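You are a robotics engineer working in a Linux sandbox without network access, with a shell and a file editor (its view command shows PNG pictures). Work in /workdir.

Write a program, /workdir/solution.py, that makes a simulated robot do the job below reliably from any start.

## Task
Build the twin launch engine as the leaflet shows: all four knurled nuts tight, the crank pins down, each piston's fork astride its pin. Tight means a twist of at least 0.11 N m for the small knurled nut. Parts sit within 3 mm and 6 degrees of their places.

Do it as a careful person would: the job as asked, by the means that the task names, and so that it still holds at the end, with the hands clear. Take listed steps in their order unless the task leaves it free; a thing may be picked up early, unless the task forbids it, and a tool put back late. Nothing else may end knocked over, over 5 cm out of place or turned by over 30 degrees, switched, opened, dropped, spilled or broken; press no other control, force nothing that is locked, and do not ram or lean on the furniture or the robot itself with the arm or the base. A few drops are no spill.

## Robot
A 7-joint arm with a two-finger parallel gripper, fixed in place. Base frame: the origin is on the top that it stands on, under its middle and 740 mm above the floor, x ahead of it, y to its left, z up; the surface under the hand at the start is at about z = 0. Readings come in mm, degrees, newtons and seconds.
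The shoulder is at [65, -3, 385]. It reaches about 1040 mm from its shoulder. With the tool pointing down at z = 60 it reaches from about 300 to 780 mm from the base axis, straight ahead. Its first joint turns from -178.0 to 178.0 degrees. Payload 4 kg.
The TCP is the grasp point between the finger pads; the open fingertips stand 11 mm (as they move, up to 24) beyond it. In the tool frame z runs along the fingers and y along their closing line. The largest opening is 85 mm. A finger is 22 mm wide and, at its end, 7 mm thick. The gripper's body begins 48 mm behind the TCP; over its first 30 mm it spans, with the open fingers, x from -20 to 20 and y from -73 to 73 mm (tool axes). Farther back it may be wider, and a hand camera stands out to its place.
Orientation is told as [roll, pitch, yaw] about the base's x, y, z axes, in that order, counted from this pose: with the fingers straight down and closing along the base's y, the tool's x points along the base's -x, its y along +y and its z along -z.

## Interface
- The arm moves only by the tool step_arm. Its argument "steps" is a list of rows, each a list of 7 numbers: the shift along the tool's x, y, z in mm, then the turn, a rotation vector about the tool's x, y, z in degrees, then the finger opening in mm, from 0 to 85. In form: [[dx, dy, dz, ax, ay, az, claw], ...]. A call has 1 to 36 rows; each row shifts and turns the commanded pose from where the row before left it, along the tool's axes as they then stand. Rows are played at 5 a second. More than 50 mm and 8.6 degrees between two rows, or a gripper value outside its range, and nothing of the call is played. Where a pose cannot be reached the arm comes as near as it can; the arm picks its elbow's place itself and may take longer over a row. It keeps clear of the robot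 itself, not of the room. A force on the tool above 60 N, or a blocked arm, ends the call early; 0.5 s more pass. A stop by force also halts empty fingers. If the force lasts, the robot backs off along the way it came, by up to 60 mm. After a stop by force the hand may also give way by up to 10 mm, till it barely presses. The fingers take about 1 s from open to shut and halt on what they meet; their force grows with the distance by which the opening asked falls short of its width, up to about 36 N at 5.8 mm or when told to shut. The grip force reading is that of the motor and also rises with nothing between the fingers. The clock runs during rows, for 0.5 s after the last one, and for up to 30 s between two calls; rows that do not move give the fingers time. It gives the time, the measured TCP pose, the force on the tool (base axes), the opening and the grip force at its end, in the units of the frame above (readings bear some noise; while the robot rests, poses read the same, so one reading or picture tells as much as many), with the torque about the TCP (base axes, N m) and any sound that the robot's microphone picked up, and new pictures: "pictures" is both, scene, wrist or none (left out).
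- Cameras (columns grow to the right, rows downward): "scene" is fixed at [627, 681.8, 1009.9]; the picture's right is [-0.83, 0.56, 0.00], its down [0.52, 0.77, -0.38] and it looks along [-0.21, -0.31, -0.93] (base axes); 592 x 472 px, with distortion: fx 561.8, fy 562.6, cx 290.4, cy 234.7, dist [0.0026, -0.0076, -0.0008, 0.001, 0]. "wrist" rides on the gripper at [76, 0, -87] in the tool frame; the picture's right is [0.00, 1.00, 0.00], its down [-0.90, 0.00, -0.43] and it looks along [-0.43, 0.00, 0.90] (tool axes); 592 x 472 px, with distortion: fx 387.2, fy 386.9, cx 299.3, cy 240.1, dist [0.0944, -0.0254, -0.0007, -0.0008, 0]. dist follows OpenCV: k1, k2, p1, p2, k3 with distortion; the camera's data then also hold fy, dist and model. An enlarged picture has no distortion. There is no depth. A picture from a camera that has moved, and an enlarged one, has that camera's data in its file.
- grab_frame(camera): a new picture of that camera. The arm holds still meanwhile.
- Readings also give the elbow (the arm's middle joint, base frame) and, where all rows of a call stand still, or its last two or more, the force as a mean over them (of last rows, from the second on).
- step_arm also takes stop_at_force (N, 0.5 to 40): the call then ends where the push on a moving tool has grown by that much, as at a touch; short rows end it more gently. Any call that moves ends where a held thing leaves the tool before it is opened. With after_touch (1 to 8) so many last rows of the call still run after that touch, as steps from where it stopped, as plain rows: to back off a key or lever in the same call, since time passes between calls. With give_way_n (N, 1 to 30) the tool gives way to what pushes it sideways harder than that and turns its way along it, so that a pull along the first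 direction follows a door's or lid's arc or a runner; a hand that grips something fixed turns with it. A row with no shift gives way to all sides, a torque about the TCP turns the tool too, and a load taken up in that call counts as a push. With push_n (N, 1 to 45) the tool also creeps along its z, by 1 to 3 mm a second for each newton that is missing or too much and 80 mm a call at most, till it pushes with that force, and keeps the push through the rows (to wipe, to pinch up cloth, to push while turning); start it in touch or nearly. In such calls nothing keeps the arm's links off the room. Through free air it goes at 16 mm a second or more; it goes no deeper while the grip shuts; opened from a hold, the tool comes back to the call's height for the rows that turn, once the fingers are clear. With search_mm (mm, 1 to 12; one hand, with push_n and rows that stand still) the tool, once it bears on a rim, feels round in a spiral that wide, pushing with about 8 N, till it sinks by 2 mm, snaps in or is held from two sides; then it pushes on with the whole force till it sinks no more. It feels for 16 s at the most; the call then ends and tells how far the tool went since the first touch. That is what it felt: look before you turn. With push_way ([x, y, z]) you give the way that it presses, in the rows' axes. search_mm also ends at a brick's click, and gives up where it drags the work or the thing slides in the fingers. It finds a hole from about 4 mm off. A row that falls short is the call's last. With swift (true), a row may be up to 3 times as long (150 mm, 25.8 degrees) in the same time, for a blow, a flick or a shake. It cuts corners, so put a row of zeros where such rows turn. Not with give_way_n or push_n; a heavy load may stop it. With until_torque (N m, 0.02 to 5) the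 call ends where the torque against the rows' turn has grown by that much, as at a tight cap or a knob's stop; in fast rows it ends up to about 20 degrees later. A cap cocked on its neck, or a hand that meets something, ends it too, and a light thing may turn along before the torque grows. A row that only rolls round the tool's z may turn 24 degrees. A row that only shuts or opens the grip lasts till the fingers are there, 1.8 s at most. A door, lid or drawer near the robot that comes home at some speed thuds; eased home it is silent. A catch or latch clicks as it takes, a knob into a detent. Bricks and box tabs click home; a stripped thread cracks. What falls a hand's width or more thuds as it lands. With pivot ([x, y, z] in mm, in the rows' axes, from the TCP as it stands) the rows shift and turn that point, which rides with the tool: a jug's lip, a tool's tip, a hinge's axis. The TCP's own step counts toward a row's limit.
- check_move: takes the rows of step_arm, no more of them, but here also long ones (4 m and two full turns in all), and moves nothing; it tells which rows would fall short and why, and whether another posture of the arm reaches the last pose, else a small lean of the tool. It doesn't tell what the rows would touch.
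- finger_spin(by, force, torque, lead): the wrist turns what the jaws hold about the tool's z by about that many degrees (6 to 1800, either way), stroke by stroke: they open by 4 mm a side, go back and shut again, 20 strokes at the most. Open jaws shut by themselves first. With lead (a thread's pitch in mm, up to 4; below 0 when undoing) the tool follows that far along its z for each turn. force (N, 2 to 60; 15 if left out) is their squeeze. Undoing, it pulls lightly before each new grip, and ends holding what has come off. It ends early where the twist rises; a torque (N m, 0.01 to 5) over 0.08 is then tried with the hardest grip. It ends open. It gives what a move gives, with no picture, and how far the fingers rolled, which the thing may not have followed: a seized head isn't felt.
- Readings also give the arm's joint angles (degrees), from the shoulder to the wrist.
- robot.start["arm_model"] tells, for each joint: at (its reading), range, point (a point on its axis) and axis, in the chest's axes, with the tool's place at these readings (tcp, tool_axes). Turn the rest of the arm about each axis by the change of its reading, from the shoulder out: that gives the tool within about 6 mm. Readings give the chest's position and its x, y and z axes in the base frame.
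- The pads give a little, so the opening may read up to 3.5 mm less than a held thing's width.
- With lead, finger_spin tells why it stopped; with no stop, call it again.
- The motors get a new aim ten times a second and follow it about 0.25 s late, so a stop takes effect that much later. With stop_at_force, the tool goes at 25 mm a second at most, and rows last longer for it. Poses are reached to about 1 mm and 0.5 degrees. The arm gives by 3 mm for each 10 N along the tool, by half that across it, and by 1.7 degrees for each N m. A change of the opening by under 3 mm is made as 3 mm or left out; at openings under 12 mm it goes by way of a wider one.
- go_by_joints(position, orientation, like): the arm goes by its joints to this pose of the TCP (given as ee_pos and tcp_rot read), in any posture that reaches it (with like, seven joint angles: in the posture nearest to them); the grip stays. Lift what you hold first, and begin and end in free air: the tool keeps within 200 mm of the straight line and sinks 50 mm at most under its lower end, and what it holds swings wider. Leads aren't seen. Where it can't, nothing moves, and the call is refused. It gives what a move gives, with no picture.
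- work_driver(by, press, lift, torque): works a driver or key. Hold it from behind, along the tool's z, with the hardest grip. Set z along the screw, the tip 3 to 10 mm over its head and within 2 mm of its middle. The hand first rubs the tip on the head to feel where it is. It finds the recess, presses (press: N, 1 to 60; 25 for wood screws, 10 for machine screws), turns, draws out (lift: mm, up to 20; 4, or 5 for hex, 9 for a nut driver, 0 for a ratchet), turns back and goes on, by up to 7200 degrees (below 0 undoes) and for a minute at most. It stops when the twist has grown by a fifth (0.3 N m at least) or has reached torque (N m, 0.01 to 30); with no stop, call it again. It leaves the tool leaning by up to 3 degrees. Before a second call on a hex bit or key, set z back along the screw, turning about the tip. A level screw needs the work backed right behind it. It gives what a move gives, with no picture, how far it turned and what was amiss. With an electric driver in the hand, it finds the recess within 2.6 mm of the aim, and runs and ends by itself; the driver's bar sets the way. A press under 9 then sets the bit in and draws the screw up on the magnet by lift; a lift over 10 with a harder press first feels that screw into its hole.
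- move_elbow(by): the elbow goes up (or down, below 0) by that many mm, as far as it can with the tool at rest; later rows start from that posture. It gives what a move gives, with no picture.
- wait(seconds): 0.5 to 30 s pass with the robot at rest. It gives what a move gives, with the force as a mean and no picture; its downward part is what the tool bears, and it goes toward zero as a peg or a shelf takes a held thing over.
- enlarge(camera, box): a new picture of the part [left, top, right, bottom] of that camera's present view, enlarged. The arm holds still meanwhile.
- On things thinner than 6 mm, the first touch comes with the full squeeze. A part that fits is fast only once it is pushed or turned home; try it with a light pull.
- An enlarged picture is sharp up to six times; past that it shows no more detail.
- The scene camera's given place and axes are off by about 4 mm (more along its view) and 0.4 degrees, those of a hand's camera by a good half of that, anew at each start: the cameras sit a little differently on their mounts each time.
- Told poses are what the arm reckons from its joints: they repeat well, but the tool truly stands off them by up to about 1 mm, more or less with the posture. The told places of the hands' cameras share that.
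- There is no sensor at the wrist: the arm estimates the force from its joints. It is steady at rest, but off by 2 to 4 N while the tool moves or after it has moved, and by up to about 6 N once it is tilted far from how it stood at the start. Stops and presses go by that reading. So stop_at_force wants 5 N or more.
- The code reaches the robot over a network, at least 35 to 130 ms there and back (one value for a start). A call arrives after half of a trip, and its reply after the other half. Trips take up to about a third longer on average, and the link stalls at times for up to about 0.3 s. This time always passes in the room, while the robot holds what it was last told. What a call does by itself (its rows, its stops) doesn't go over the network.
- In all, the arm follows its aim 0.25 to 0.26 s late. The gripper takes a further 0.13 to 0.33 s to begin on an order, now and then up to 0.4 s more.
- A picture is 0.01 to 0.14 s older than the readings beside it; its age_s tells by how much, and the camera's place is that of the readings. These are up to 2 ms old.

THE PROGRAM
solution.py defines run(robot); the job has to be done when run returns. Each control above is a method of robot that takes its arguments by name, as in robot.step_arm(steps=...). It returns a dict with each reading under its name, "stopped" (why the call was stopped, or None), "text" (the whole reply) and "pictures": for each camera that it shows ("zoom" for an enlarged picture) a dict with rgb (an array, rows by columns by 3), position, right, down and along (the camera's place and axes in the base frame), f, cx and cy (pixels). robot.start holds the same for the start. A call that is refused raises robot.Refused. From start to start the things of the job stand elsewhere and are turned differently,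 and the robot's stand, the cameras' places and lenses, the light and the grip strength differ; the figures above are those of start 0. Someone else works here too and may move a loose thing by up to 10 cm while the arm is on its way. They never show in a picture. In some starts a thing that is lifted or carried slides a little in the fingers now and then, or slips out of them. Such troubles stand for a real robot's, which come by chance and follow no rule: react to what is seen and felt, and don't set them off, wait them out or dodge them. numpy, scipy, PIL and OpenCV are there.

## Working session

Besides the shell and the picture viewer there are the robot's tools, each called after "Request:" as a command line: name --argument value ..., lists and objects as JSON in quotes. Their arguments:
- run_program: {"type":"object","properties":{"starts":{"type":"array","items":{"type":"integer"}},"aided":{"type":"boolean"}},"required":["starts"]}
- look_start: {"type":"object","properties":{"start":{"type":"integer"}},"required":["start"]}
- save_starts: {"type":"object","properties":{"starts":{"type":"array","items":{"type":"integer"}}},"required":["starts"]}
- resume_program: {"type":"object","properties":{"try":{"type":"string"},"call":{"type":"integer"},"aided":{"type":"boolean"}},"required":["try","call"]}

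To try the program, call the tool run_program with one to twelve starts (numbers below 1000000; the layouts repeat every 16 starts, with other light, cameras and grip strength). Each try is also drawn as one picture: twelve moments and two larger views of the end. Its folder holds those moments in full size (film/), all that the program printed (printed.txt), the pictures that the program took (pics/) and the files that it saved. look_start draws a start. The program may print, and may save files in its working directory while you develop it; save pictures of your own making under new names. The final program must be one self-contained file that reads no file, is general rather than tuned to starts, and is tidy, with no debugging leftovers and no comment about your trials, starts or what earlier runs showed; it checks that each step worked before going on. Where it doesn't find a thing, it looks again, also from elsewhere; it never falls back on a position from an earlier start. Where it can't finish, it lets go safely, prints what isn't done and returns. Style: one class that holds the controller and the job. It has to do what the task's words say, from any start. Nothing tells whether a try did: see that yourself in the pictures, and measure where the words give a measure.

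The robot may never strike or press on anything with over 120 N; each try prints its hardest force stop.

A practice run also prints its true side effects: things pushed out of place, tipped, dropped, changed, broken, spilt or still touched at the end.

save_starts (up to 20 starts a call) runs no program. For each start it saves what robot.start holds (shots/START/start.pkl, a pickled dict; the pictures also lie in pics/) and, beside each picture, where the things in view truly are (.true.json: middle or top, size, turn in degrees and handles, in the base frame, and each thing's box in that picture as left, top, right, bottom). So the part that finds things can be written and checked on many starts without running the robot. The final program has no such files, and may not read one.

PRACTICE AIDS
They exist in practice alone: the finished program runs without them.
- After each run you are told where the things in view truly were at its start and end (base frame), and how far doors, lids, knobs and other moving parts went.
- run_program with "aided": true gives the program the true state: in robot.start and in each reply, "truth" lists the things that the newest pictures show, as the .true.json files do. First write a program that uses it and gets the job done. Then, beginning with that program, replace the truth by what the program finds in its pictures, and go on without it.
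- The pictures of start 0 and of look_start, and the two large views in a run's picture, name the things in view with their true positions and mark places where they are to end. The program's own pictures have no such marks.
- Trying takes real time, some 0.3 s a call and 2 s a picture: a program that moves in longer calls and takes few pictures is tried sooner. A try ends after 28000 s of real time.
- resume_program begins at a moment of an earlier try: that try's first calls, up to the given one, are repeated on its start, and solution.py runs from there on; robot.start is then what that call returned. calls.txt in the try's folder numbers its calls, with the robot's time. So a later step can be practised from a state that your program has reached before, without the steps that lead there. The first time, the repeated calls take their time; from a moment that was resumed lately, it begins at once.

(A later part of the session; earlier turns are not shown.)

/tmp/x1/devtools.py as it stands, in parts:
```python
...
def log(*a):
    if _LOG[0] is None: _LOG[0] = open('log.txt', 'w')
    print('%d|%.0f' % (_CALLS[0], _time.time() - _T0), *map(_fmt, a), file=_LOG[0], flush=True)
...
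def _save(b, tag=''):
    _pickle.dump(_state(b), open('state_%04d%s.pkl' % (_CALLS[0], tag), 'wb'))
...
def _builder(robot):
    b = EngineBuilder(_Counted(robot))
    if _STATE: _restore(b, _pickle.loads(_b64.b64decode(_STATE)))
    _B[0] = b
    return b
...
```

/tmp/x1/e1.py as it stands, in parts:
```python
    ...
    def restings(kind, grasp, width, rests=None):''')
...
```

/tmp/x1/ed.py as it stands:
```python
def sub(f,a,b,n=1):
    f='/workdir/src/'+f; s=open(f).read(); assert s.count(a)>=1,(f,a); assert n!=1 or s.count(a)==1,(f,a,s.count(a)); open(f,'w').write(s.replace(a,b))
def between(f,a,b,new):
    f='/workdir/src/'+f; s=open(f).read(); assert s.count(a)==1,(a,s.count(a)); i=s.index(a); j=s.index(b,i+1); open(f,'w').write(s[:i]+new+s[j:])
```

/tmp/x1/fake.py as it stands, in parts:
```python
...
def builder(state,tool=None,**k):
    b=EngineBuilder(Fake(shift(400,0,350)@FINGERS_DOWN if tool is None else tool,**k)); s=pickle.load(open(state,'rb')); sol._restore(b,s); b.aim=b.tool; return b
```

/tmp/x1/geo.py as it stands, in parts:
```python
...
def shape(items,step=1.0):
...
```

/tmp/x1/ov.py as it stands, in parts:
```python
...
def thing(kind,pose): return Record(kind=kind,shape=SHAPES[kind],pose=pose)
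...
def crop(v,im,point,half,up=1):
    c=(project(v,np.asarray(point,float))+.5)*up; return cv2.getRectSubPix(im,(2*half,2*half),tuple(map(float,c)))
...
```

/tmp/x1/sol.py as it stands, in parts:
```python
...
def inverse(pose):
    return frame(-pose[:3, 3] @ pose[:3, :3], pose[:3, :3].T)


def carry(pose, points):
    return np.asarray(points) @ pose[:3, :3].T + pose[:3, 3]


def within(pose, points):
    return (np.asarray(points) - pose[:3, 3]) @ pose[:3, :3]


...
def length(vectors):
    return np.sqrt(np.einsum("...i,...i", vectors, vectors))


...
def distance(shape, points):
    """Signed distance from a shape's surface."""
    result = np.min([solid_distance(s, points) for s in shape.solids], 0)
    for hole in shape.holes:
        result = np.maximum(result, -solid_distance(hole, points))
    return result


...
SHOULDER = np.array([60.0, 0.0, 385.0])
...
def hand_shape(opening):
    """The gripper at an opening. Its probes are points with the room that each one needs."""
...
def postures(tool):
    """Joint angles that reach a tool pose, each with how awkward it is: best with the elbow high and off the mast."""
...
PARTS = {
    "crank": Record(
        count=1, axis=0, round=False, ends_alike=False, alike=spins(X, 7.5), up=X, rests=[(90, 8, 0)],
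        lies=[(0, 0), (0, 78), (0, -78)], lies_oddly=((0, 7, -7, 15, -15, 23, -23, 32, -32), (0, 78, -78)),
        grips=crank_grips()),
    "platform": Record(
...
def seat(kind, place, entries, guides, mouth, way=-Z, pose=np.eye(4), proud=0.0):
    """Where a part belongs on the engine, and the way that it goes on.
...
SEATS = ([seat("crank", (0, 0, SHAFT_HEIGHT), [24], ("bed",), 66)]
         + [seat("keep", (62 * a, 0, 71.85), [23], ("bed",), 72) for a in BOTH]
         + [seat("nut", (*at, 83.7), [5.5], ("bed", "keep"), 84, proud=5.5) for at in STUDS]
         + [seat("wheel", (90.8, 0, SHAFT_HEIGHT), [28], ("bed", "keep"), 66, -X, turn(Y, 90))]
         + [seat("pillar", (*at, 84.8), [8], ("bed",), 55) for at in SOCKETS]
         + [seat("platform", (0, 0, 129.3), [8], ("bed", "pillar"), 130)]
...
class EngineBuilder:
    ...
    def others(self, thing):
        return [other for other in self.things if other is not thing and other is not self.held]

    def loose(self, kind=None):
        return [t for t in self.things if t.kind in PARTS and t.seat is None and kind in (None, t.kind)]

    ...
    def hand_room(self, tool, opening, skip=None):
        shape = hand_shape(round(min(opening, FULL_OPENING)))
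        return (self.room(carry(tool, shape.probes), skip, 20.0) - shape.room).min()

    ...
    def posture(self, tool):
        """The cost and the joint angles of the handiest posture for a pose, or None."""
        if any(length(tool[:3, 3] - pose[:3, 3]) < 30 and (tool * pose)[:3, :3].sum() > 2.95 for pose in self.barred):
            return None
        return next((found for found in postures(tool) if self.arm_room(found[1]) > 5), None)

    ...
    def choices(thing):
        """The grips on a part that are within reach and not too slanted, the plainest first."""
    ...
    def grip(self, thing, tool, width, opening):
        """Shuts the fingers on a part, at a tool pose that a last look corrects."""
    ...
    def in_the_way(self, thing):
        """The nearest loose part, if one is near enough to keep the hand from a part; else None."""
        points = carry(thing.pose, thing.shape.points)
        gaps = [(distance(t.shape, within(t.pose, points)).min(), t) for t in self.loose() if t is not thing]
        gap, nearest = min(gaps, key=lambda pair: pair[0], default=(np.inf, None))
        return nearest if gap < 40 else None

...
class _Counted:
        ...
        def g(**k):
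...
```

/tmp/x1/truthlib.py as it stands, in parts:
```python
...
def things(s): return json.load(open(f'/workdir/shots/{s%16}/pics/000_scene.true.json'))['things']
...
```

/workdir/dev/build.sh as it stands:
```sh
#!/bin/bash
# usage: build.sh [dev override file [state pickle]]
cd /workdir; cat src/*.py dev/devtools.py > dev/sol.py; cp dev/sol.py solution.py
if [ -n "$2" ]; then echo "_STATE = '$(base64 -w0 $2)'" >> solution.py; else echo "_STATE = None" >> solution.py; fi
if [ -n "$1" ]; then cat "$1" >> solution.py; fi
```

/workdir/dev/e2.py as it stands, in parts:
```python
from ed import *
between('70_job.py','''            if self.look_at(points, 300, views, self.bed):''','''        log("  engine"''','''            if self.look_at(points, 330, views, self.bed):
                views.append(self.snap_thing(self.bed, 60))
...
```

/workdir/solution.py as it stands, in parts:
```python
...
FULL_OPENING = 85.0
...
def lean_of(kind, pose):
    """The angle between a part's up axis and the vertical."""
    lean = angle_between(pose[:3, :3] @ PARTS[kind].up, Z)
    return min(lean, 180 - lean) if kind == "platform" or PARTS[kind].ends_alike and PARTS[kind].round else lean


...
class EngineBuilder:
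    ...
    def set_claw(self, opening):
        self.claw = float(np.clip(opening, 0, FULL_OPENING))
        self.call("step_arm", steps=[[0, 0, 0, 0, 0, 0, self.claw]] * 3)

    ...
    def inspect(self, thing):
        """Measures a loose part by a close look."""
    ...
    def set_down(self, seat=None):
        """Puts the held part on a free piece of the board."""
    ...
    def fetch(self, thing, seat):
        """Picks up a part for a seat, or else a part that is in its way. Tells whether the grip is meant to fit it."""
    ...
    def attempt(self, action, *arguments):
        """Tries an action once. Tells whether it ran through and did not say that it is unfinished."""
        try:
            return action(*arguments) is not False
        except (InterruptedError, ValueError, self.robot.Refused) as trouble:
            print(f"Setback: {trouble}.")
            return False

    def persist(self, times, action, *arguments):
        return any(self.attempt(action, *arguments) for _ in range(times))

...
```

```bash
cd /workdir/dev; export OMP_NUM_THREADS=1 OPENBLAS_NUM_THREADS=1; python - <<'E'
from ed import sub
sub('70_job.py','''        """The nearest loose part, if one is near enough to keep the hand from a part; else None."""
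        points = carry(thing.pose, thing.shape.points)
        gaps =''','''        """The loose part that most hinders the grip that would take a part if it lay alone, or None.

        Where there is no such grip, the part's nearest neighbour counts, as it may lean on that.
        """
        things, self.things = self.things, [t for t in self.things if t is thing or t.seat or t.kind not in PARTS]
        try:
            plan = self.plan(thing, None)
        finally:
            self.things = things
        points = (carry(plan.tool, hand_shape(round(plan.opening)).probes) if plan
                  else carry(thing.pose, thing.shape.points))
        gaps =''')
E
cd /workdir; cat src/*.py dev/devtools.py > dev/sol.py; cmp solution.py bak/final_058.py && echo "solution.py untouched"; cd dev; cat t_cross.py | diff - /tmp/x1/t_cross.py; timeout 570 python t_cross.py 5x8x14 2>&1 | cut -c1-300; wc -l /tmp/x1/o?.txt
```

```text
solution.py untouched
4c4
< for r in sorted(glob.glob('../runs/05[257]_start*')):
---
> for r in sorted(glob.glob('/workdir/runs/05[257]_start*')):
21c21
<         c=b.kit[:3,3]; m=shift(*c)@shift(*rng.uniform(-30,30,2),0)@turn(Z,rng.uniform(-8,8))@shift(*-c)
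---
>         c=b.kit[:3,3]; m=shift(*c)@shift(*rng.uniform(-30,30,2),0)@shift(*-c)
5x8x14 171s [332. 431.] nut cannot be gripped where it lies.; park-pillar; park-nut
  39 /tmp/x1/o1.txt
  38 /tmp/x1/o2.txt
  77 total
```

```bash
export OMP_NUM_THREADS=1 OPENBLAS_NUM_THREADS=1; rm -rf /tmp/x2; cp -r /tmp/x1 /tmp/x2; cp /workdir/dev/sol.py /tmp/x2/sol.py; cd /tmp/x2; head -12 fake.py; timeout 570 python t_cross.py 5x8x14 2>&1 | cut -c1-300
```

```text
from ov import *
import sol
sol.log=lambda *a: print(*map(sol._fmt,a))
class Fake:
    class Refused(Exception): pass
    def __init__(self, tool, joints=None, opening=85):
        self.tool=tool; self.q=postures(tool)[0][1] if joints is None else np.array(joints); self.o=opening; self.start=self.reply(); self.trace=[]
    def reply(self):
        return {'ee_pos':self.tool[:3,3].tolist(),'tcp_rot':Rotation.from_matrix((self.tool@FINGERS_DOWN)[:3,:3]).as_euler('xyz',degrees=True).tolist(),'joint angles':list(self.q),'opening':self.o,'stopped':None,'text':'','finger_force':0,'ft_force':0}
    def step_arm(self,steps,**k):
        for r in steps: self.tool=self.tool@shift(*r[:3])@turn(np.array(r[3:6]),1)
        p=postures(self.tool)
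5x8x14 204s [326. 436.] nut cannot be gripped where it lies. x7; FAILED 6 [-241. -138.   18.] lean 4 base [626. 575.]
```

```bash
export OMP_NUM_THREADS=1 OPENBLAS_NUM_THREADS=1; cd /tmp/x2; head -8 ov.py; cat > q.py <<'E'
from t_cross import *
print(sol.__file__)
b=builder('/tmp/cross_5_8_14.pkl'); seat=SEATS[b.done]
if not b.loose(seat.kind): b.things.append(b.former[-1])
t=b.loose('nut')[0]
o=b.in_the_way(t); print(o and (o.kind,within(b.kit,o.pose[:3,3]).round()))
if o:
    p=b.plan(o,None); print(p)
    print(len(b.choices(o)), [n for n,g in enumerate(PARTS['pillar'].grips) if b.restings('pillar',inverse(g.pose),g.width)])
E
timeout 500 python q.py 2>&1 | cut -c1-400
```

```text
import sys, json, glob, pickle; sys.path.insert(0,'/tmp/x1')
from mont import mont
from sol import *
np.set_printoptions(precision=2, suppress=True, linewidth=200)
def thing(kind,pose): return Record(kind=kind,shape=SHAPES[kind],pose=pose)
def draw(v, things, up=1, blockers=(), col=(255,0,255)):
    im=cv2.resize(v.rgb,None,fx=up,fy=up,interpolation=cv2.INTER_CUBIC)
    for t in things:
/tmp/x1/sol.py
None
```

```bash
export OMP_NUM_THREADS=1 OPENBLAS_NUM_THREADS=1; cd /tmp/x2; sed -i 's#/tmp/x1#/tmp/x2#' *.py; timeout 200 python q.py 2>&1 | cut -c1-300;  timeout 370 python t_cross.py 5x8x14 2>&1 | cut -c1-300
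```

```text
/tmp/x2/sol.py
('pillar', array([-156.,  -93.,   60.]))
namespace(least=np.float64(3.2796966995270176), cost=np.float64(3.779712989867816), tool=array([[ -0.75,   0.5 ,   0.43, 532.46],
       [  0.43,   0.87,  -0.25, 534.74],
       [ -0.5 ,  -0.  ,  -0.87, 108.36],
       [  0.  ,   0.  ,   0.  ,   1.  ]]), width=12, opening=24, direct=False)
1062 [0, 1, 2, 3, 4, 5, 6, 7, 8, 9, 10, 11, 12, 13, 14, 15, 16, 17, 18, 19, 20, 21, 22, 23, 24, 25, 26, 27, 29, 30, 31, 32, 33, 34, 35, 36, 38, 39, 41, 42, 43, 44, 72, 73, 75, 76, 77, 78, 79, 80, 81, 82, 83, 84, 85, 86, 87, 88, 89, 90, 91, 92, 93, 94, 95, 96, 97, 98, 99, 100, 101, 102, 103, 104, 105
5x8x14 188s [326. 436.] nut cannot be gripped where it lies.; park-pillar; park-nut
```

```bash
export OMP_NUM_THREADS=1 OPENBLAS_NUM_THREADS=1; cd /tmp/x2; (nice python t_cross.py 5x10x0 4x10x15 > o3.txt 2>&1 &); while pgrep -f t_cross.py >/dev/null; do sleep 20; done; echo finished
```

```text
Still running in the background as job /tmp/bash_jobs.1000/4de70ff8af9a (pid 15500).
```

```bash
wc -l /tmp/x1/o?.txt; cat /tmp/x2/o3.txt; cat /tmp/x1/o?.txt | grep -E "FAILED|ARM|REACH|no free|cannot|Error|views|could not" | cut -c1-330; pgrep -af t_cross.py | cut -c1-120
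```

```text
  52 /tmp/x1/o1.txt
  49 /tmp/x1/o2.txt
 101 total
5x10x0 215s [317. 421.] nut cannot be gripped where it lies.; park-pillar
4x10x15 182s [397. 332.] nut cannot be gripped where it lies.; arm found no free way.; park-pillar; park-nut
4x13x0 7s [383. 327.] keep cannot be gripped where it lies. x6; FAILED 2 [-350. -192.   15.] lean 20 base [ 945. -150.]
5x8x14 346s [326. 436.] nut cannot be gripped where it lies. x7; FAILED 6 [-241. -138.   18.] lean 4 base [626. 575.]
5x10x0 201s [317. 421.] nut cannot be gripped where it lies.; park-pillar; park-nut
11x5x0 163s [365. 271.] clash-cylinder; park-nut x2; cylinder cannot be gripped where it lies. x7; FAILED 14 [194. 137.  19.] lean 90 base [230. 134.]
4x10x15 281s [397. 332.] nut cannot be gripped where it lies.; arm found no free way.; park-pillar; park-nut
```

```bash
wc -l /tmp/x1/o?.txt; cat /tmp/x1/o?.txt | grep -E "FAILED|ARM|REACH|no free|cannot|Error|views|could not" | cut -c1-330; pgrep -af t_cross.py | cut -c1-120
```

```text
  60 /tmp/x1/o1.txt
  60 /tmp/x1/o2.txt
 120 total
4x13x0 7s [383. 327.] keep cannot be gripped where it lies. x6; FAILED 2 [-350. -192.   15.] lean 20 base [ 945. -150.]
5x8x14 346s [326. 436.] nut cannot be gripped where it lies. x7; FAILED 6 [-241. -138.   18.] lean 4 base [626. 575.]
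5x13x19 6s [335. 450.] keep cannot be gripped where it lies. x6; FAILED 2 [-350. -192.   15.] lean 20 base [744. 643.]
5x10x0 201s [317. 421.] nut cannot be gripped where it lies.; park-pillar; park-nut
11x5x0 163s [365. 271.] clash-cylinder; park-nut x2; cylinder cannot be gripped where it lies. x7; FAILED 14 [194. 137.  19.] lean 90 base [230. 134.]
4x10x15 281s [397. 332.] nut cannot be gripped where it lies.; arm found no free way.; park-pillar; park-nut
8x5x14 89s [326. 204.] cylinder cannot be gripped where it lies. x7; FAILED 14 [194. 137.  19.] lean 90 base [200. -46.]
0x13x14 14s [351. 298.] keep cannot be gripped where it lies. x6; FAILED 2 [-350. -192.   15.] lean 20 base [759. 492.]
```

```bash
export OMP_NUM_THREADS=1 OPENBLAS_NUM_THREADS=1; cd /tmp/x2; cat > q.py <<'E'
from t_cross import *
from collections import Counter
for name in ('0_13_14','5_13_19','4_13_0','8_5_14'):
    b=builder(f'/tmp/cross_{name}.pkl'); seat=SEATS[b.done]
    if not b.loose(seat.kind): b.things.append(b.former[-1])
    t=max(b.loose(seat.kind),key=lambda t:length(t.pose[:3,3]-b.kit[:3,3]))
    print(name,t.kind,within(b.kit,t.pose[:3,3]).round(),'from shoulder',length((t.pose[:3,3]-SHOULDER)[:2]).round(),'axis',(t.pose[:3,PARTS[t.kind].axis]).round(2))
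    pts=carry(t.pose,t.shape.points)
    print('  gaps',[(o.kind,round(float(distance(o.shape,within(o.pose,pts)).min()))) for o in b.others(t) if distance(o.shape,within(o.pose,pts)).min()<70])
    ch=b.choices(t); why=Counter()
    for c in ch:
        least=b.hand_room(c.tool,c.grip.width,t)
        if least<.6: why['hand']+=1
        elif not postures(c.tool): why['noposture']+=1
        elif not b.posture(c.tool): why['arm']+=1
        else: why['other']+=1
    print('  ',len(ch),why, 'best hand room',max([b.hand_room(c.tool,c.grip.width,t) for c in ch],default=None))
E
timeout 500 python q.py 2>&1 | cut -c1-300
```

```text
0_13_14 keep [-350. -192.   15.] from shoulder 855.0 axis [-0.04 -0.94  0.34]
  gaps [('board', -2)]
   6 Counter({'hand': 6}) best hand room -10.052339714323562
5_13_19 keep [-350. -192.   15.] from shoulder 939.0 axis [-0.04 -0.94  0.34]
  gaps [('board', -2)]
   0 Counter() best hand room None
4_13_0 keep [-350. -192.   15.] from shoulder 898.0 axis [-0.69 -0.64  0.34]
  gaps [('board', -2)]
   0 Counter() best hand room None
8_5_14 cylinder [194. 137.  19.] from shoulder 148.0 axis [-0.7  -0.71 -0.  ]
  gaps [('stand', 46), ('board', 17), ('rests', 70), ('head', 53)]
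   284 Counter({'hand': 277, 'noposture': 7}) best hand room 8.678690334543177
```

```bash
cd /workdir; cat dev/r_stage.py; echo ----; cat dev/r4.py; echo ----; cat dev/devtools.py | head -70; ls runs/057_start117/state_*; grep "== seat" runs/057_start117/log.txt
```

```text
def run(robot):
    b = _builder(robot); seat = SEATS[b.done]
    t = b.pick_out(seat); b.fetch(t, seat)
    goals = [b.kit @ shift(-180, -68, 100) @ turn(Z, yaw) @ FINGERS_DOWN for yaw in (0, 90, 180, 270)]
    goal = min((g for g in goals if b.posture(g)), key=lambda g: b.posture(g)[0])
    b.reach(shift(0, 0, 60) @ goal); b.move(goal, 4, stop_at_force=6)
    b.held = None; b.set_claw(21); b.move(shift(0, 0, 60) @ goal, 4); b.forget(t); b.last_seen = goal[:3, 3]
    for seat in SEATS[b.done:b.done + 6]:
        for k in range(12):
            log('== seat', seat.kind, seat.pose[:3, 3]); ok = b.attempt(b.step, seat); b.done += ok; _save(b)
            if ok: break
        else: break
    b.persist(2, b.stand_back)
    log('END', b.done)
----


def run(robot):
    b = _builder(robot)
    step, survey = b.step, b.survey
    def logged(seat):
        b.done = next(i for i, s in enumerate(SEATS) if s is seat)
        if b.done == 0 and not _os.path.exists('first'): open('first', 'w'); _save(b)
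        log('== seat', seat.kind, seat.pose[:3, 3])
        try:
            ok = step(seat); b.done += ok
            return ok
        finally:
            _save(b)
    b.step = logged
    b.build()
    log('END', getattr(b, 'done', None))
----


import pickle as _pickle, time as _time, os as _os, base64 as _b64
_T0 = _time.time(); _CALLS = [0]; _B = [None]
def _fmt(x):
    if isinstance(x, (float, np.floating)): return '%.2f' % x
    if isinstance(x, np.ndarray): return '[' + ' '.join('%.1f' % v if abs(v) > 20 else '%.2f' % v for v in x.ravel()) + ']'
    if isinstance(x, (tuple, list)): return '(' + ' '.join(map(_fmt, x)) + ')'
    return str(x)
_LOG = [None]
def log(*a):
    if _LOG[0] is None: _LOG[0] = open('log.txt', 'w')
    print('%d|%.0f' % (_CALLS[0], _time.time() - _T0), *map(_fmt, a), file=_LOG[0], flush=True)
_USUAL = ('time', 'ee_pos', 'tcp_rot', 'ft_', 'opening', 'finger_force', 'joint', 'elbow', 'chest', 'mean force')
class _Counted:
    def __init__(self, robot):
        self._r = robot; self.start = dict(robot.start); self.Refused = robot.Refused
        if _STATE:
            self.start = dict(robot.wait(seconds=0.5)); _CALLS[0] += 1
            self.start['pictures'] = {c: robot.grab_frame(camera=c)['pictures'][c] for c in ('wrist', 'scene')}; _CALLS[0] += 2
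    def __getattr__(self, name):
        f = getattr(self._r, name)
        def g(**k):
            try: r = f(**k)
            except self.Refused as e:
                log('   ! refused', name, str(e)[:300]); raise
            _CALLS[0] += 1
            extra = [l for l in r.get('text', '').split('\n') if l and not l.startswith(_USUAL)]
            if extra and name not in ('enlarge', 'grab_frame'): log('   !', name, ' | '.join(extra))
            if name == 'step_arm' and _B[0] is not None and _B[0].kit is not None:
                room = _B[0].arm_room(np.array(r['joint angles']))
                if room < 3: log('   ARMROOM', room, np.array(r['joint angles']).round())
            return r
        return g
def _state(b):
    return dict(joints=b.joints, opening=b.opening, done=getattr(b, 'done', None), former=[(t.kind, t.pose) for t in b.former], last_seen=b.last_seen, kit=b.kit, mount=b.mount, wood=b.wood, aim=b.aim, claw=b.claw, grasp=b.grasp, width=getattr(b, 'width', None), calls=_CALLS[0],
        things=[dict(kind=t.kind, pose=t.pose, seat=next((i for i, s in enumerate(SEATS) if s is t.seat), None), failures=t.failures, held=t is b.held,
                     solids=[vars(s) for s in t.shape.solids] if t.kind == 'cloth' else None) for t in b.things])
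def _save(b, tag=''):
    _pickle.dump(_state(b), open('state_%04d%s.pkl' % (_CALLS[0], tag), 'wb'))
def _restore(b, s):
    for k in ('kit', 'mount', 'wood', 'aim', 'claw', 'grasp', 'width'): setattr(b, k, s[k])
    b.things = []; _CALLS[0] += s['calls']
    for d in s['things']:
        t = b.new_thing(d['kind'], d['pose'], make_shape([Record(**x) for x in d['solids']], 8.0) if d['solids'] else None)
        t.seat = None if d['seat'] is None else SEATS[d['seat']]; t.failures = d['failures']; b.things.append(t)
        if d['held']: b.held = t
    if not any(t.kind == 'sill' for t in b.things): b.things.append(b.new_thing('sill', b.kit))
    b.bed = b.things[1]; b.last_seen = s.get('last_seen'); b.former = [b.new_thing(*f) for f in s.get('former', [])]; b.done = s.get('done')
def _builder(robot):
    b = EngineBuilder(_Counted(robot))
    if _STATE: _restore(b, _pickle.loads(_b64.b64decode(_STATE)))
    _B[0] = b
    return b
def _trace(e):
    import traceback
    return '' if isinstance(e, InterruptedError) else 'Traceback ' + traceback.format_exc()[-900:]
runs/057_start117/state_0051.pkl
runs/057_start117/state_0094.pkl
runs/057_start117/state_0135.pkl
runs/057_start117/state_0158.pkl
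runs/057_start117/state_0215.pkl
runs/057_start117/state_0281.pkl
runs/057_start117/state_0349.pkl
runs/057_start117/state_0380.pkl
runs/057_start117/state_0451.pkl
runs/057_start117/state_0480.pkl
runs/057_start117/state_0547.pkl
runs/057_start117/state_0608.pkl
runs/057_start117/state_0644.pkl
runs/057_start117/state_0679.pkl
runs/057_start117/state_0715.pkl
runs/057_start117/state_0750.pkl
runs/057_start117/state_0787.pkl
runs/057_start117/state_0821.pkl
runs/057_start117/state_0858.pkl
runs/057_start117/state_0881.pkl
runs/057_start117/state_0920.pkl
runs/057_start117/state_0976.pkl
runs/057_start117/state_1020.pkl
runs/057_start117/state_1065.pkl
runs/057_start117/state_1105.pkl
runs/057_start117/state_1141.pkl
51|170 == seat crank [0.00 0.00 66.0]
94|241 == seat keep [-62.0 0.00 71.8]
135|288 == seat keep [62.0 0.00 71.8]
158|313 == seat keep [62.0 0.00 71.8]
215|414 == seat nut [-62.0 -21.0 83.7]
281|581 == seat nut [-62.0 21.0 83.7]
349|732 == seat nut [62.0 -21.0 83.7]
380|839 == seat nut [62.0 -21.0 83.7]
451|968 == seat nut [62.0 21.0 83.7]
480|1054 == seat nut [62.0 21.0 83.7]
547|1204 == seat wheel [90.8 0.00 66.0]
608|1273 == seat pillar [-43.0 -21.0 84.8]
644|1305 == seat pillar [-43.0 21.0 84.8]
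679|1338 == seat pillar [43.0 -21.0 84.8]
715|1372 == seat pillar [43.0 21.0 84.8]
750|1411 == seat platform [0.00 0.00 129.3]
787|1445 == seat cylinder [-24.0 0.00 127.3]
821|1499 == seat cylinder [-24.0 0.00 127.3]
858|1547 == seat cylinder [24.0 0.00 127.3]
881|1581 == seat cylinder [24.0 0.00 127.3]
920|1620 == seat cylinder [24.0 0.00 127.3]
976|1680 == seat piston [-24.0 0.00 48.0]
1020|1729 == seat piston [24.0 0.00 48.0]
1065|1765 == seat head [-24.0 0.00 172.3]
1105|1809 == seat head [24.0 0.00 172.3]
```

```bash
cd /workdir; cat > dev/r_park.py <<'E'


def run(robot):
    b = _builder(robot)
    for k in range(2):
        stood = [t for t in b.loose('pillar') if lean_of('pillar', t.pose) < 20]
        victim = max(stood, key=lambda t: within(b.kit, t.pose[:3, 3])[1])
        plan, calls = b.plan, [0]
        def blocked(thing, seat):
            return None if thing is victim and seat is not None else plan(thing, seat)
        b.plan = blocked; victim.failures = 1
        b.set_claw(FULL_OPENING); b.inspect(victim)
        other = b.in_the_way(victim); log('WAY', other and (other.kind, within(b.kit, other.pose[:3, 3])))
        b.attempt(lambda: b.fetch(victim, SEATS[3]) or b.set_down(SEATS[3]))
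        b.plan = plan; victim.failures = 0
        log('LOOSE', [(t.kind, within(b.kit, t.pose[:3, 3])) for t in b.loose('pillar')])
    for seat in SEATS[b.done:b.done + 5]:
        for k in range(12):
            log('== seat', seat.kind, seat.pose[:3, 3]); ok = b.attempt(b.step, seat); b.done += ok; _save(b)
            if ok: break
        else: break
    b.persist(2, b.stand_back)
    log('END', b.done)
E
dev/build.sh dev/r_park.py runs/057_start117/state_0608.pkl; python -c "import ast;ast.parse(open('solution.py').read())"; sed -n 606,610p runs/057_start117/calls.txt
```

```text
606 1541.9 s go_by_joints
607 1543.0 s wait
608 1543.0 s enlarge
609 1546.5 s step_arm
610 1550.0 s go_by_joints
```

Request:
resume_program --try "057_start117" --call 608

```text
start 117: the program ran to its end; ended at 2044 s after 265 calls; force stops 0; side effects: none; picture: runs/060_start117/film.png
truly, at the start (base frame, mm): bright twin crank middle [374.0, 560.0, 30.0], turned -180.0 degrees; brass bearing keep middle [736.0, 507.0, 18.0], turned 171.0 degrees; brass bearing keep middle [532.0, 409.0, 18.0], turned -172.0 degrees; maroon disc wheel middle [207.0, 496.0, 48.0], turned -10.0 degrees; turned pillar middle [578.0, 513.0, 61.0], turned 180.0 degrees; turned pillar middle [578.0, 463.0, 61.0], turned 180.0 degrees; turned pillar middle [531.0, 513.0, 61.0], turned -180.0 degrees; turned pillar middle [531.0, 463.0, 61.0], turned 180.0 degrees; maroon cylinder platform middle [637.0, 363.0, 24.0], turned -180.0 degrees; lagged cylinder middle [182.0, 257.0, 19.0], turned 0.0 degrees; fork-ended piston middle [180.0, 370.0, 87.0], turned -180.0 degrees; brass gland head middle [253.0, 323.0, 23.0], turned 3.0 degrees; lagged cylinder middle [33.0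, 417.0, 38.0], turned -115.0 degrees; fork-ended piston middle [90.0, 370.0, 87.0], turned -180.0 degrees; brass gland head middle [52.0, 622.0, 13.0], turned 175.0 degrees; small knurled nut middle [688.0, 622.0, 6.0], turned 103.0 degrees
truly, at the end (base frame, mm): bright twin crank middle [362.0, 420.0, 62.0], turned 180.0 degrees; brass bearing keep middle [234.0, 365.0, 18.0], turned 149.0 degrees; brass bearing keep middle [437.0, 420.0, 72.0], turned 180.0 degrees; maroon disc wheel middle [284.0, 420.0, 65.0], turned 0.0 degrees; turned pillar middle [332.0, 399.0, 85.0], turned -160.0 degrees; turned pillar middle [418.0, 399.0, 85.0], turned 163.0 degrees; turned pillar middle [418.0, 441.0, 85.0], turned 173.0 degrees; turned pillar middle [332.0, 441.0, 85.0], turned -130.0 degrees; maroon cylinder platform middle [375.0, 421.0, 129.0], turned 180.0 degrees; lagged cylinder middle [182.0, 257.0, 19.0], turned 0.0 degrees; fork-ended piston middle [180.0, 370.0, 87.0], turned 180.0 degrees; brass gland head middle [251.0, 320.0, 23.0], turned 0.0 degrees; lagged cylinder middle [33.0, 417.0, 38.0], turned -115.0 degrees; fork-ended piston middle [90.0, 370.0, 87.0], turned 180.0 degrees; brass gland head middle [51.0, 623.0, 13.0], turned 175.0 degrees; small knurled nut middle [313.0, 441.0, 84.0], turned -170.0 degrees
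```

```bash
cd /workdir; cat runs/060_start117/log.txt | cut -c1-170 | grep -v -E "guide|measure|hand " | head -70; echo; sed -n '/^94|/,/^281|/p' runs/057_start117/log.txt | cut -c1-170 | grep -E "seat|park|sits|home|Setback|closed"; cat runs/057_start117/printed.txt
```

```text
618|803 inspect pillar 2 [-202.7 -42.3 60.4] 0.01 0.53 1.00 (0.78 0.02)
618|804 WAY (pillar [-156.0 -43.0 60.5])
618|804 plan None
624|810 inspect pillar 2 [-155.5 -42.3 60.5] 0.01 0.55 0.99 (0.85 0.03)
629|815   pre 0.62 0.99 [-0.18 -0.28 0.00]
631|817   closed 11.90 12 43.00
634|821   park [220.2 -78.0 42.2] 80.62
643|836 LOOSE ((pillar [-202.7 -42.3 60.4]) (pillar [-203.0 -93.0 60.5]) (pillar [259.8 -55.4 24.9]) (pillar [-156.0 -93.0 60.5]))
651|842 inspect pillar 2 [-202.7 -42.3 60.5] 0.02 0.52 1.00 (0.08 0.01)
651|843 WAY (pillar [-203.0 -93.0 60.5])
651|843 plan None
657|849 inspect pillar 2 [-202.7 -92.2 60.6] 0.02 0.57 1.00 (0.91 0.04)
662|854   pre 0.58 1.00 [0.08 -0.36 -0.00]
664|856   closed 11.60 12 42.60
667|859   park [-272.2 -16.04 43.3] 80.54
668|860    ! refused go_by_joints it found no way there; nothing moved
668|860   ref 4 [33.0 58.0 2.00 48.0 -33.0 67.0 -97.0] [26.0 47.0 0.00 89.0 89.0 -25.0 -65.0]
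669|863    ! refused go_by_joints it found no way there; nothing moved
669|863   ref 3 [30.0 52.0 2.00 69.0 25.0 21.0 -79.0] [26.0 47.0 0.00 89.0 89.0 -25.0 -65.0]
670|864    ! refused go_by_joints it found no way there; nothing moved
670|864   ref 2 [27.0 49.0 -0.00 79.0 50.0 -1.00 -65.0] [26.0 47.0 0.00 89.0 89.0 -25.0 -65.0]
679|874 LOOSE ((pillar [-202.7 -42.3 60.5]) (pillar [-295.2 -55.2 25.1]) (pillar [259.8 -55.4 24.9]) (pillar [-156.0 -93.0 60.5]))
679|874 == seat pillar [-43.0 -21.0 84.8]
687|881 inspect pillar 2 [-155.6 -92.3 60.3] 0.02 0.57 1.00 (0.85 0.03)
687|881 plan (0.55 True 12 24 0.02)
691|884   pre 0.55 1.00 [-0.03 -0.23 0.00]
693|887   closed 11.90 12 42.70
710|902    ! step_arm stopped in row 6: the force on the tool changed by as much as was asked; the commanded pose now lies on the row's line, as far along as the tool got
710|902   stop [0.49 -0.19 -1.33] (0.00 -2.00 -0.10)
711|904   home pillar 1.33 [0.28 -0.40 -1.33] (-1.90 -2.10 6.30)
716|908   sits 0.68 0.80 [-0.08 0.16 1.25] 1.26 0.14 0.68 0.67 144.38
716|908 == seat pillar [-43.0 21.0 84.8]
723|913 inspect pillar 2 [-202.7 -42.2 60.3] 0.02 0.48 1.00 (0.27 0.00)
723|913 plan (0.53 True 12 24 0.02)
727|916   pre 0.59 1.00 [0.05 -0.14 0.00]
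729|918   closed 11.90 12 42.60
746|930   home pillar -0.16 [0.20 -0.28 0.16] (-1.90 -1.70 2.40)
751|933   sits 0.56 0.58 [0.17 -0.20 0.62] 0.67 0.14 0.56 0.55 143.39
751|933 == seat pillar [43.0 -21.0 84.8]
758|939 inspect pillar 2 [253.2 -49.4 17.39] 90.00 0.44 1.00 (11.70 9.88)
758|945 plan (7.40 True 12 24 30.00)
762|951   pre 0.49 1.00 [0.61 -0.41 0.00]
764|953   closed 11.60 12 42.70
768|957    ! refused go_by_joints it found no way there; nothing moved
768|957   ref 4 [67.0 46.0 -2.00 56.0 -17.00 102.0 -39.0] [25.0 29.0 0.00 116.0 101.0 -60.0 -40.0]
769|959    ! refused go_by_joints it found no way there; nothing moved
769|959   ref 3 [46.0 38.0 -0.00 86.0 41.0 21.0 -39.0] [25.0 29.0 0.00 116.0 101.0 -60.0 -40.0]
783|975    ! step_arm stopped in row 6: the force on the tool changed by as much as was asked; the commanded pose now lies on the row's line, as far along as the tool got
783|975   stop [0.99 0.24 -1.06] (1.70 -1.90 0.60)
784|977   home pillar 1.29 [0.93 0.05 -0.97] (2.00 -3.40 8.40)
789|981   sits 0.60 0.54 [0.16 0.32 0.46] 0.59 0.30 0.60 0.60 162.72
789|981 == seat pillar [43.0 21.0 84.8]
798|988 inspect pillar 2 [-294.8 -54.8 17.97] 90.00 0.42 1.00 (7.19 9.04)
798|994 plan (8.31 True 12 24 30.05)
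803|999   pre 0.45 1.00 [-0.14 -0.92 0.00]
805|1001   closed 11.60 12 42.40
809|1005    ! refused go_by_joints it found no way there; nothing moved
809|1005   ref 4 [35.0 50.0 10.00 66.0 -35.0 44.0 -129.0] [19.00 45.0 -0.00 107.0 113.0 -68.0 -28.0]
823|1021    ! step_arm stopped in row 6: the force on the tool changed by as much as was asked; the commanded pose now lies on the row's line, as far along as the tool go
823|1021   stop [1.30 0.03 -0.72] (0.70 -2.10 1.30)
824|1023   home pillar 1.28 [1.10 0.11 -0.66] (0.00 -4.00 9.70)
826|1026    ARMROOM -3.43 [16.00 61.0 -1.00 104.0 112.0 -64.0 -16.00]
829|1027   sits 0.59 0.74 [0.12 -0.28 1.26] 1.30 0.18 0.59 0.57 164.65
829|1027 == seat platform [0.00 0.00 129.3]
830|1028    ARMROOM -3.73 [16.00 61.0 -1.00 104.0 112.0 -64.0 -16.00]
838|1035 inspect platform 2 [-261.7 58.0 24.1] 0.02 0.62 0.98 (1.02 0.06)
838|1035 plan (0.85 True 56 68 0.02)
842|1037   pre 0.47 0.98 [0.17 -0.11 0.02]
844|1040   closed 55.90 56 42.80
861|1057    ! step_arm stopped in row 5: the force on the tool changed by as much as was asked; the commanded pose now lies on the row's line, as far along as the tool go

94|241 == seat keep [-62.0 0.00 71.8]
112|264   closed 15.90 15.70 43.30
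130|284   home keep 2.93 [0.64 0.09 -2.95] (-2.70 -2.60 7.40)
135|288   sits 0.66 0.99 [-0.27 0.73 2.48] 2.59 1.50 0.66 0.66 279.31
135|288 == seat keep [62.0 0.00 71.8]
152|303   closed 15.90 15.70 43.40
158|313 == seat keep [62.0 0.00 71.8]
192|392   closed 15.90 15.70 42.50
210|410   home keep 3.24 [0.94 -0.09 -3.27] (-3.10 -2.20 9.60)
215|414   sits 0.61 0.99 [-0.18 1.63 2.39] 2.88 1.01 0.61 0.62 275.96
215|414 == seat nut [-62.0 -21.0 83.7]
231|468   closed 16.70 16.90 42.80
248|482   home nut -0.05 [-0.15 -0.12 0.05] (1.10 -1.20 -1.50)
253|485   sits 0.45 1.00 [0.43 0.25 0.64] 0.81 0.97 0.45 0.44 99.84
281|581 == seat nut [-62.0 21.0 83.7]
Out of place at the last look: nothing
```

```bash
cd /workdir; python - <<'E'
from PIL import Image
a=Image.open('runs/057_start117/film.png'); b=Image.open('runs/060_start117/film.png')
W=Image.new('RGB',(1280,1200)); W.paste(a.crop((0,600,1280,1000)),(0,0)); W.paste(b.crop((0,0,1280,400)),(0,400)); W.paste(b.crop((0,600,1280,1000)),(0,800)); W.save('/tmp/cmp117.png')
E
```

```text
(no output)
```

View /tmp/cmp117.png

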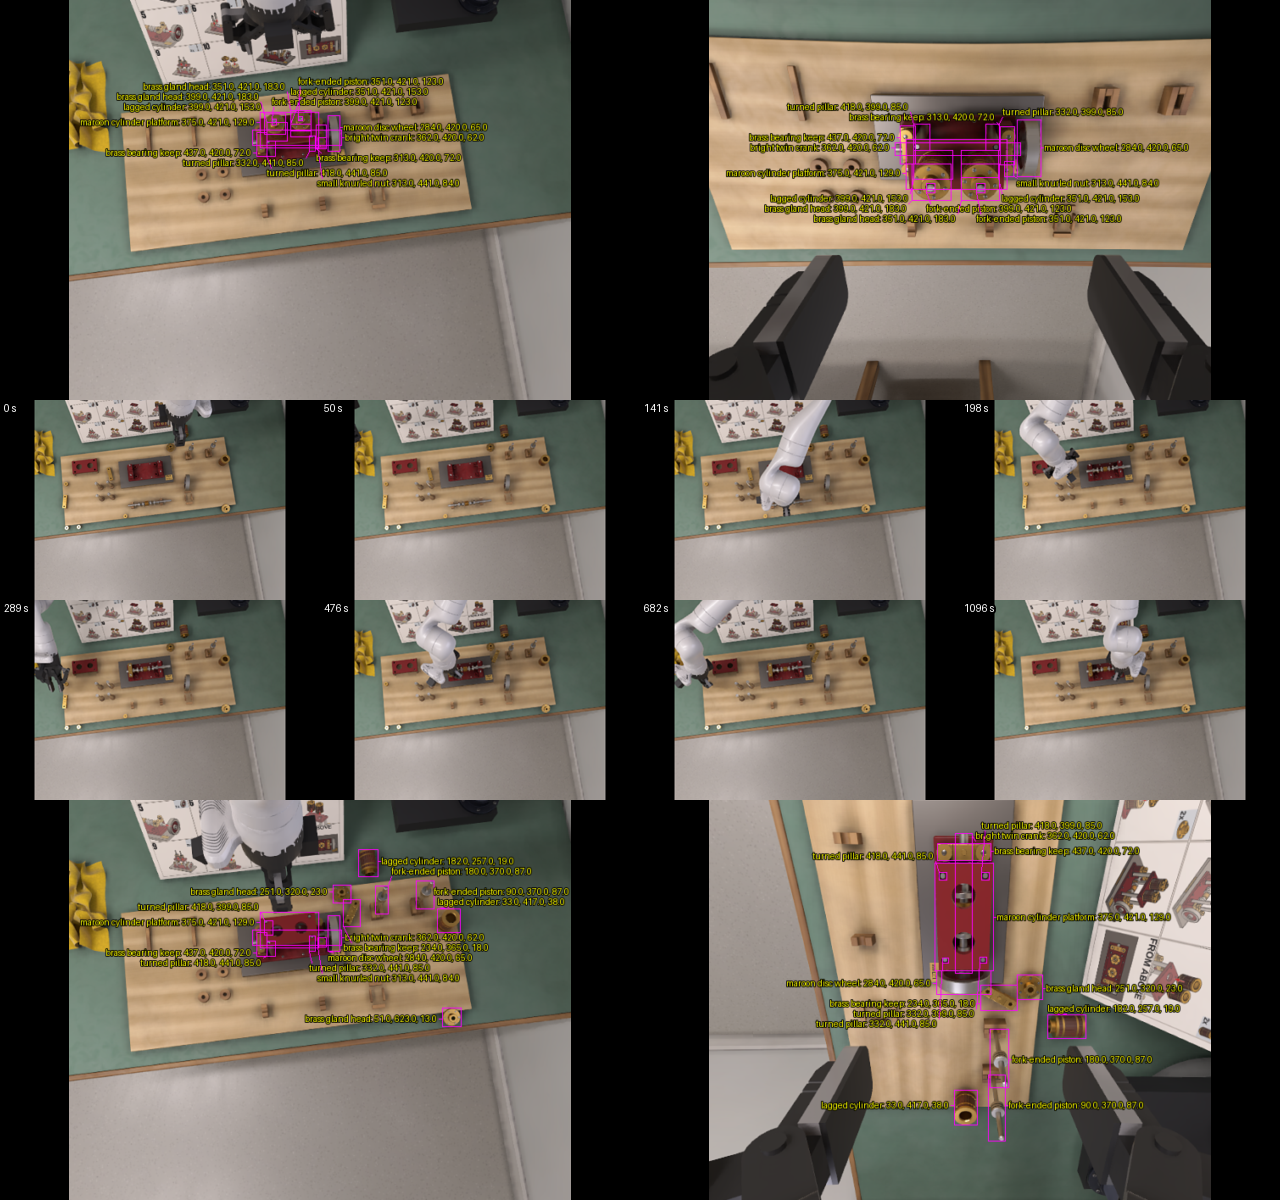

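```bash
cd /workdir; python dev/final.py; diff bak/final_058.py solution.py; cp solution.py bak/final_061.py; python -c "
import ast,sys;ast.parse(open('solution.py').read())"; grep -n -E "open\(|pickle|truth|import " solution.py; pgrep -af t_cross
```

```text
NODOC __init__
2060 lines
1927,1928c1927,1937
<         """The nearest loose part, if one is near enough to keep the hand from a part; else None."""
<         points = carry(thing.pose, thing.shape.points)
---
>         """The loose part that most hinders the grip that would take a part if it lay alone, or None.
> 
>         Where there is no such grip, the part's nearest neighbour counts, as it may lean on that.
>         """
>         things, self.things = self.things, [t for t in self.things if t is thing or t.seat or t.kind not in PARTS]
>         try:
>             plan = self.plan(thing, None)
>         finally:
>             self.things = things
>         points = (carry(plan.tool, hand_shape(round(plan.opening)).probes) if plan
>                   else carry(thing.pose, thing.shape.points))
11:import itertools
12:from functools import lru_cache
13:from types import SimpleNamespace as Record
15:import cv2
16:import numpy as np
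17:from scipy import ndimage
18:from scipy.linalg import block_diag
19:from scipy.spatial.transform import Rotation
```

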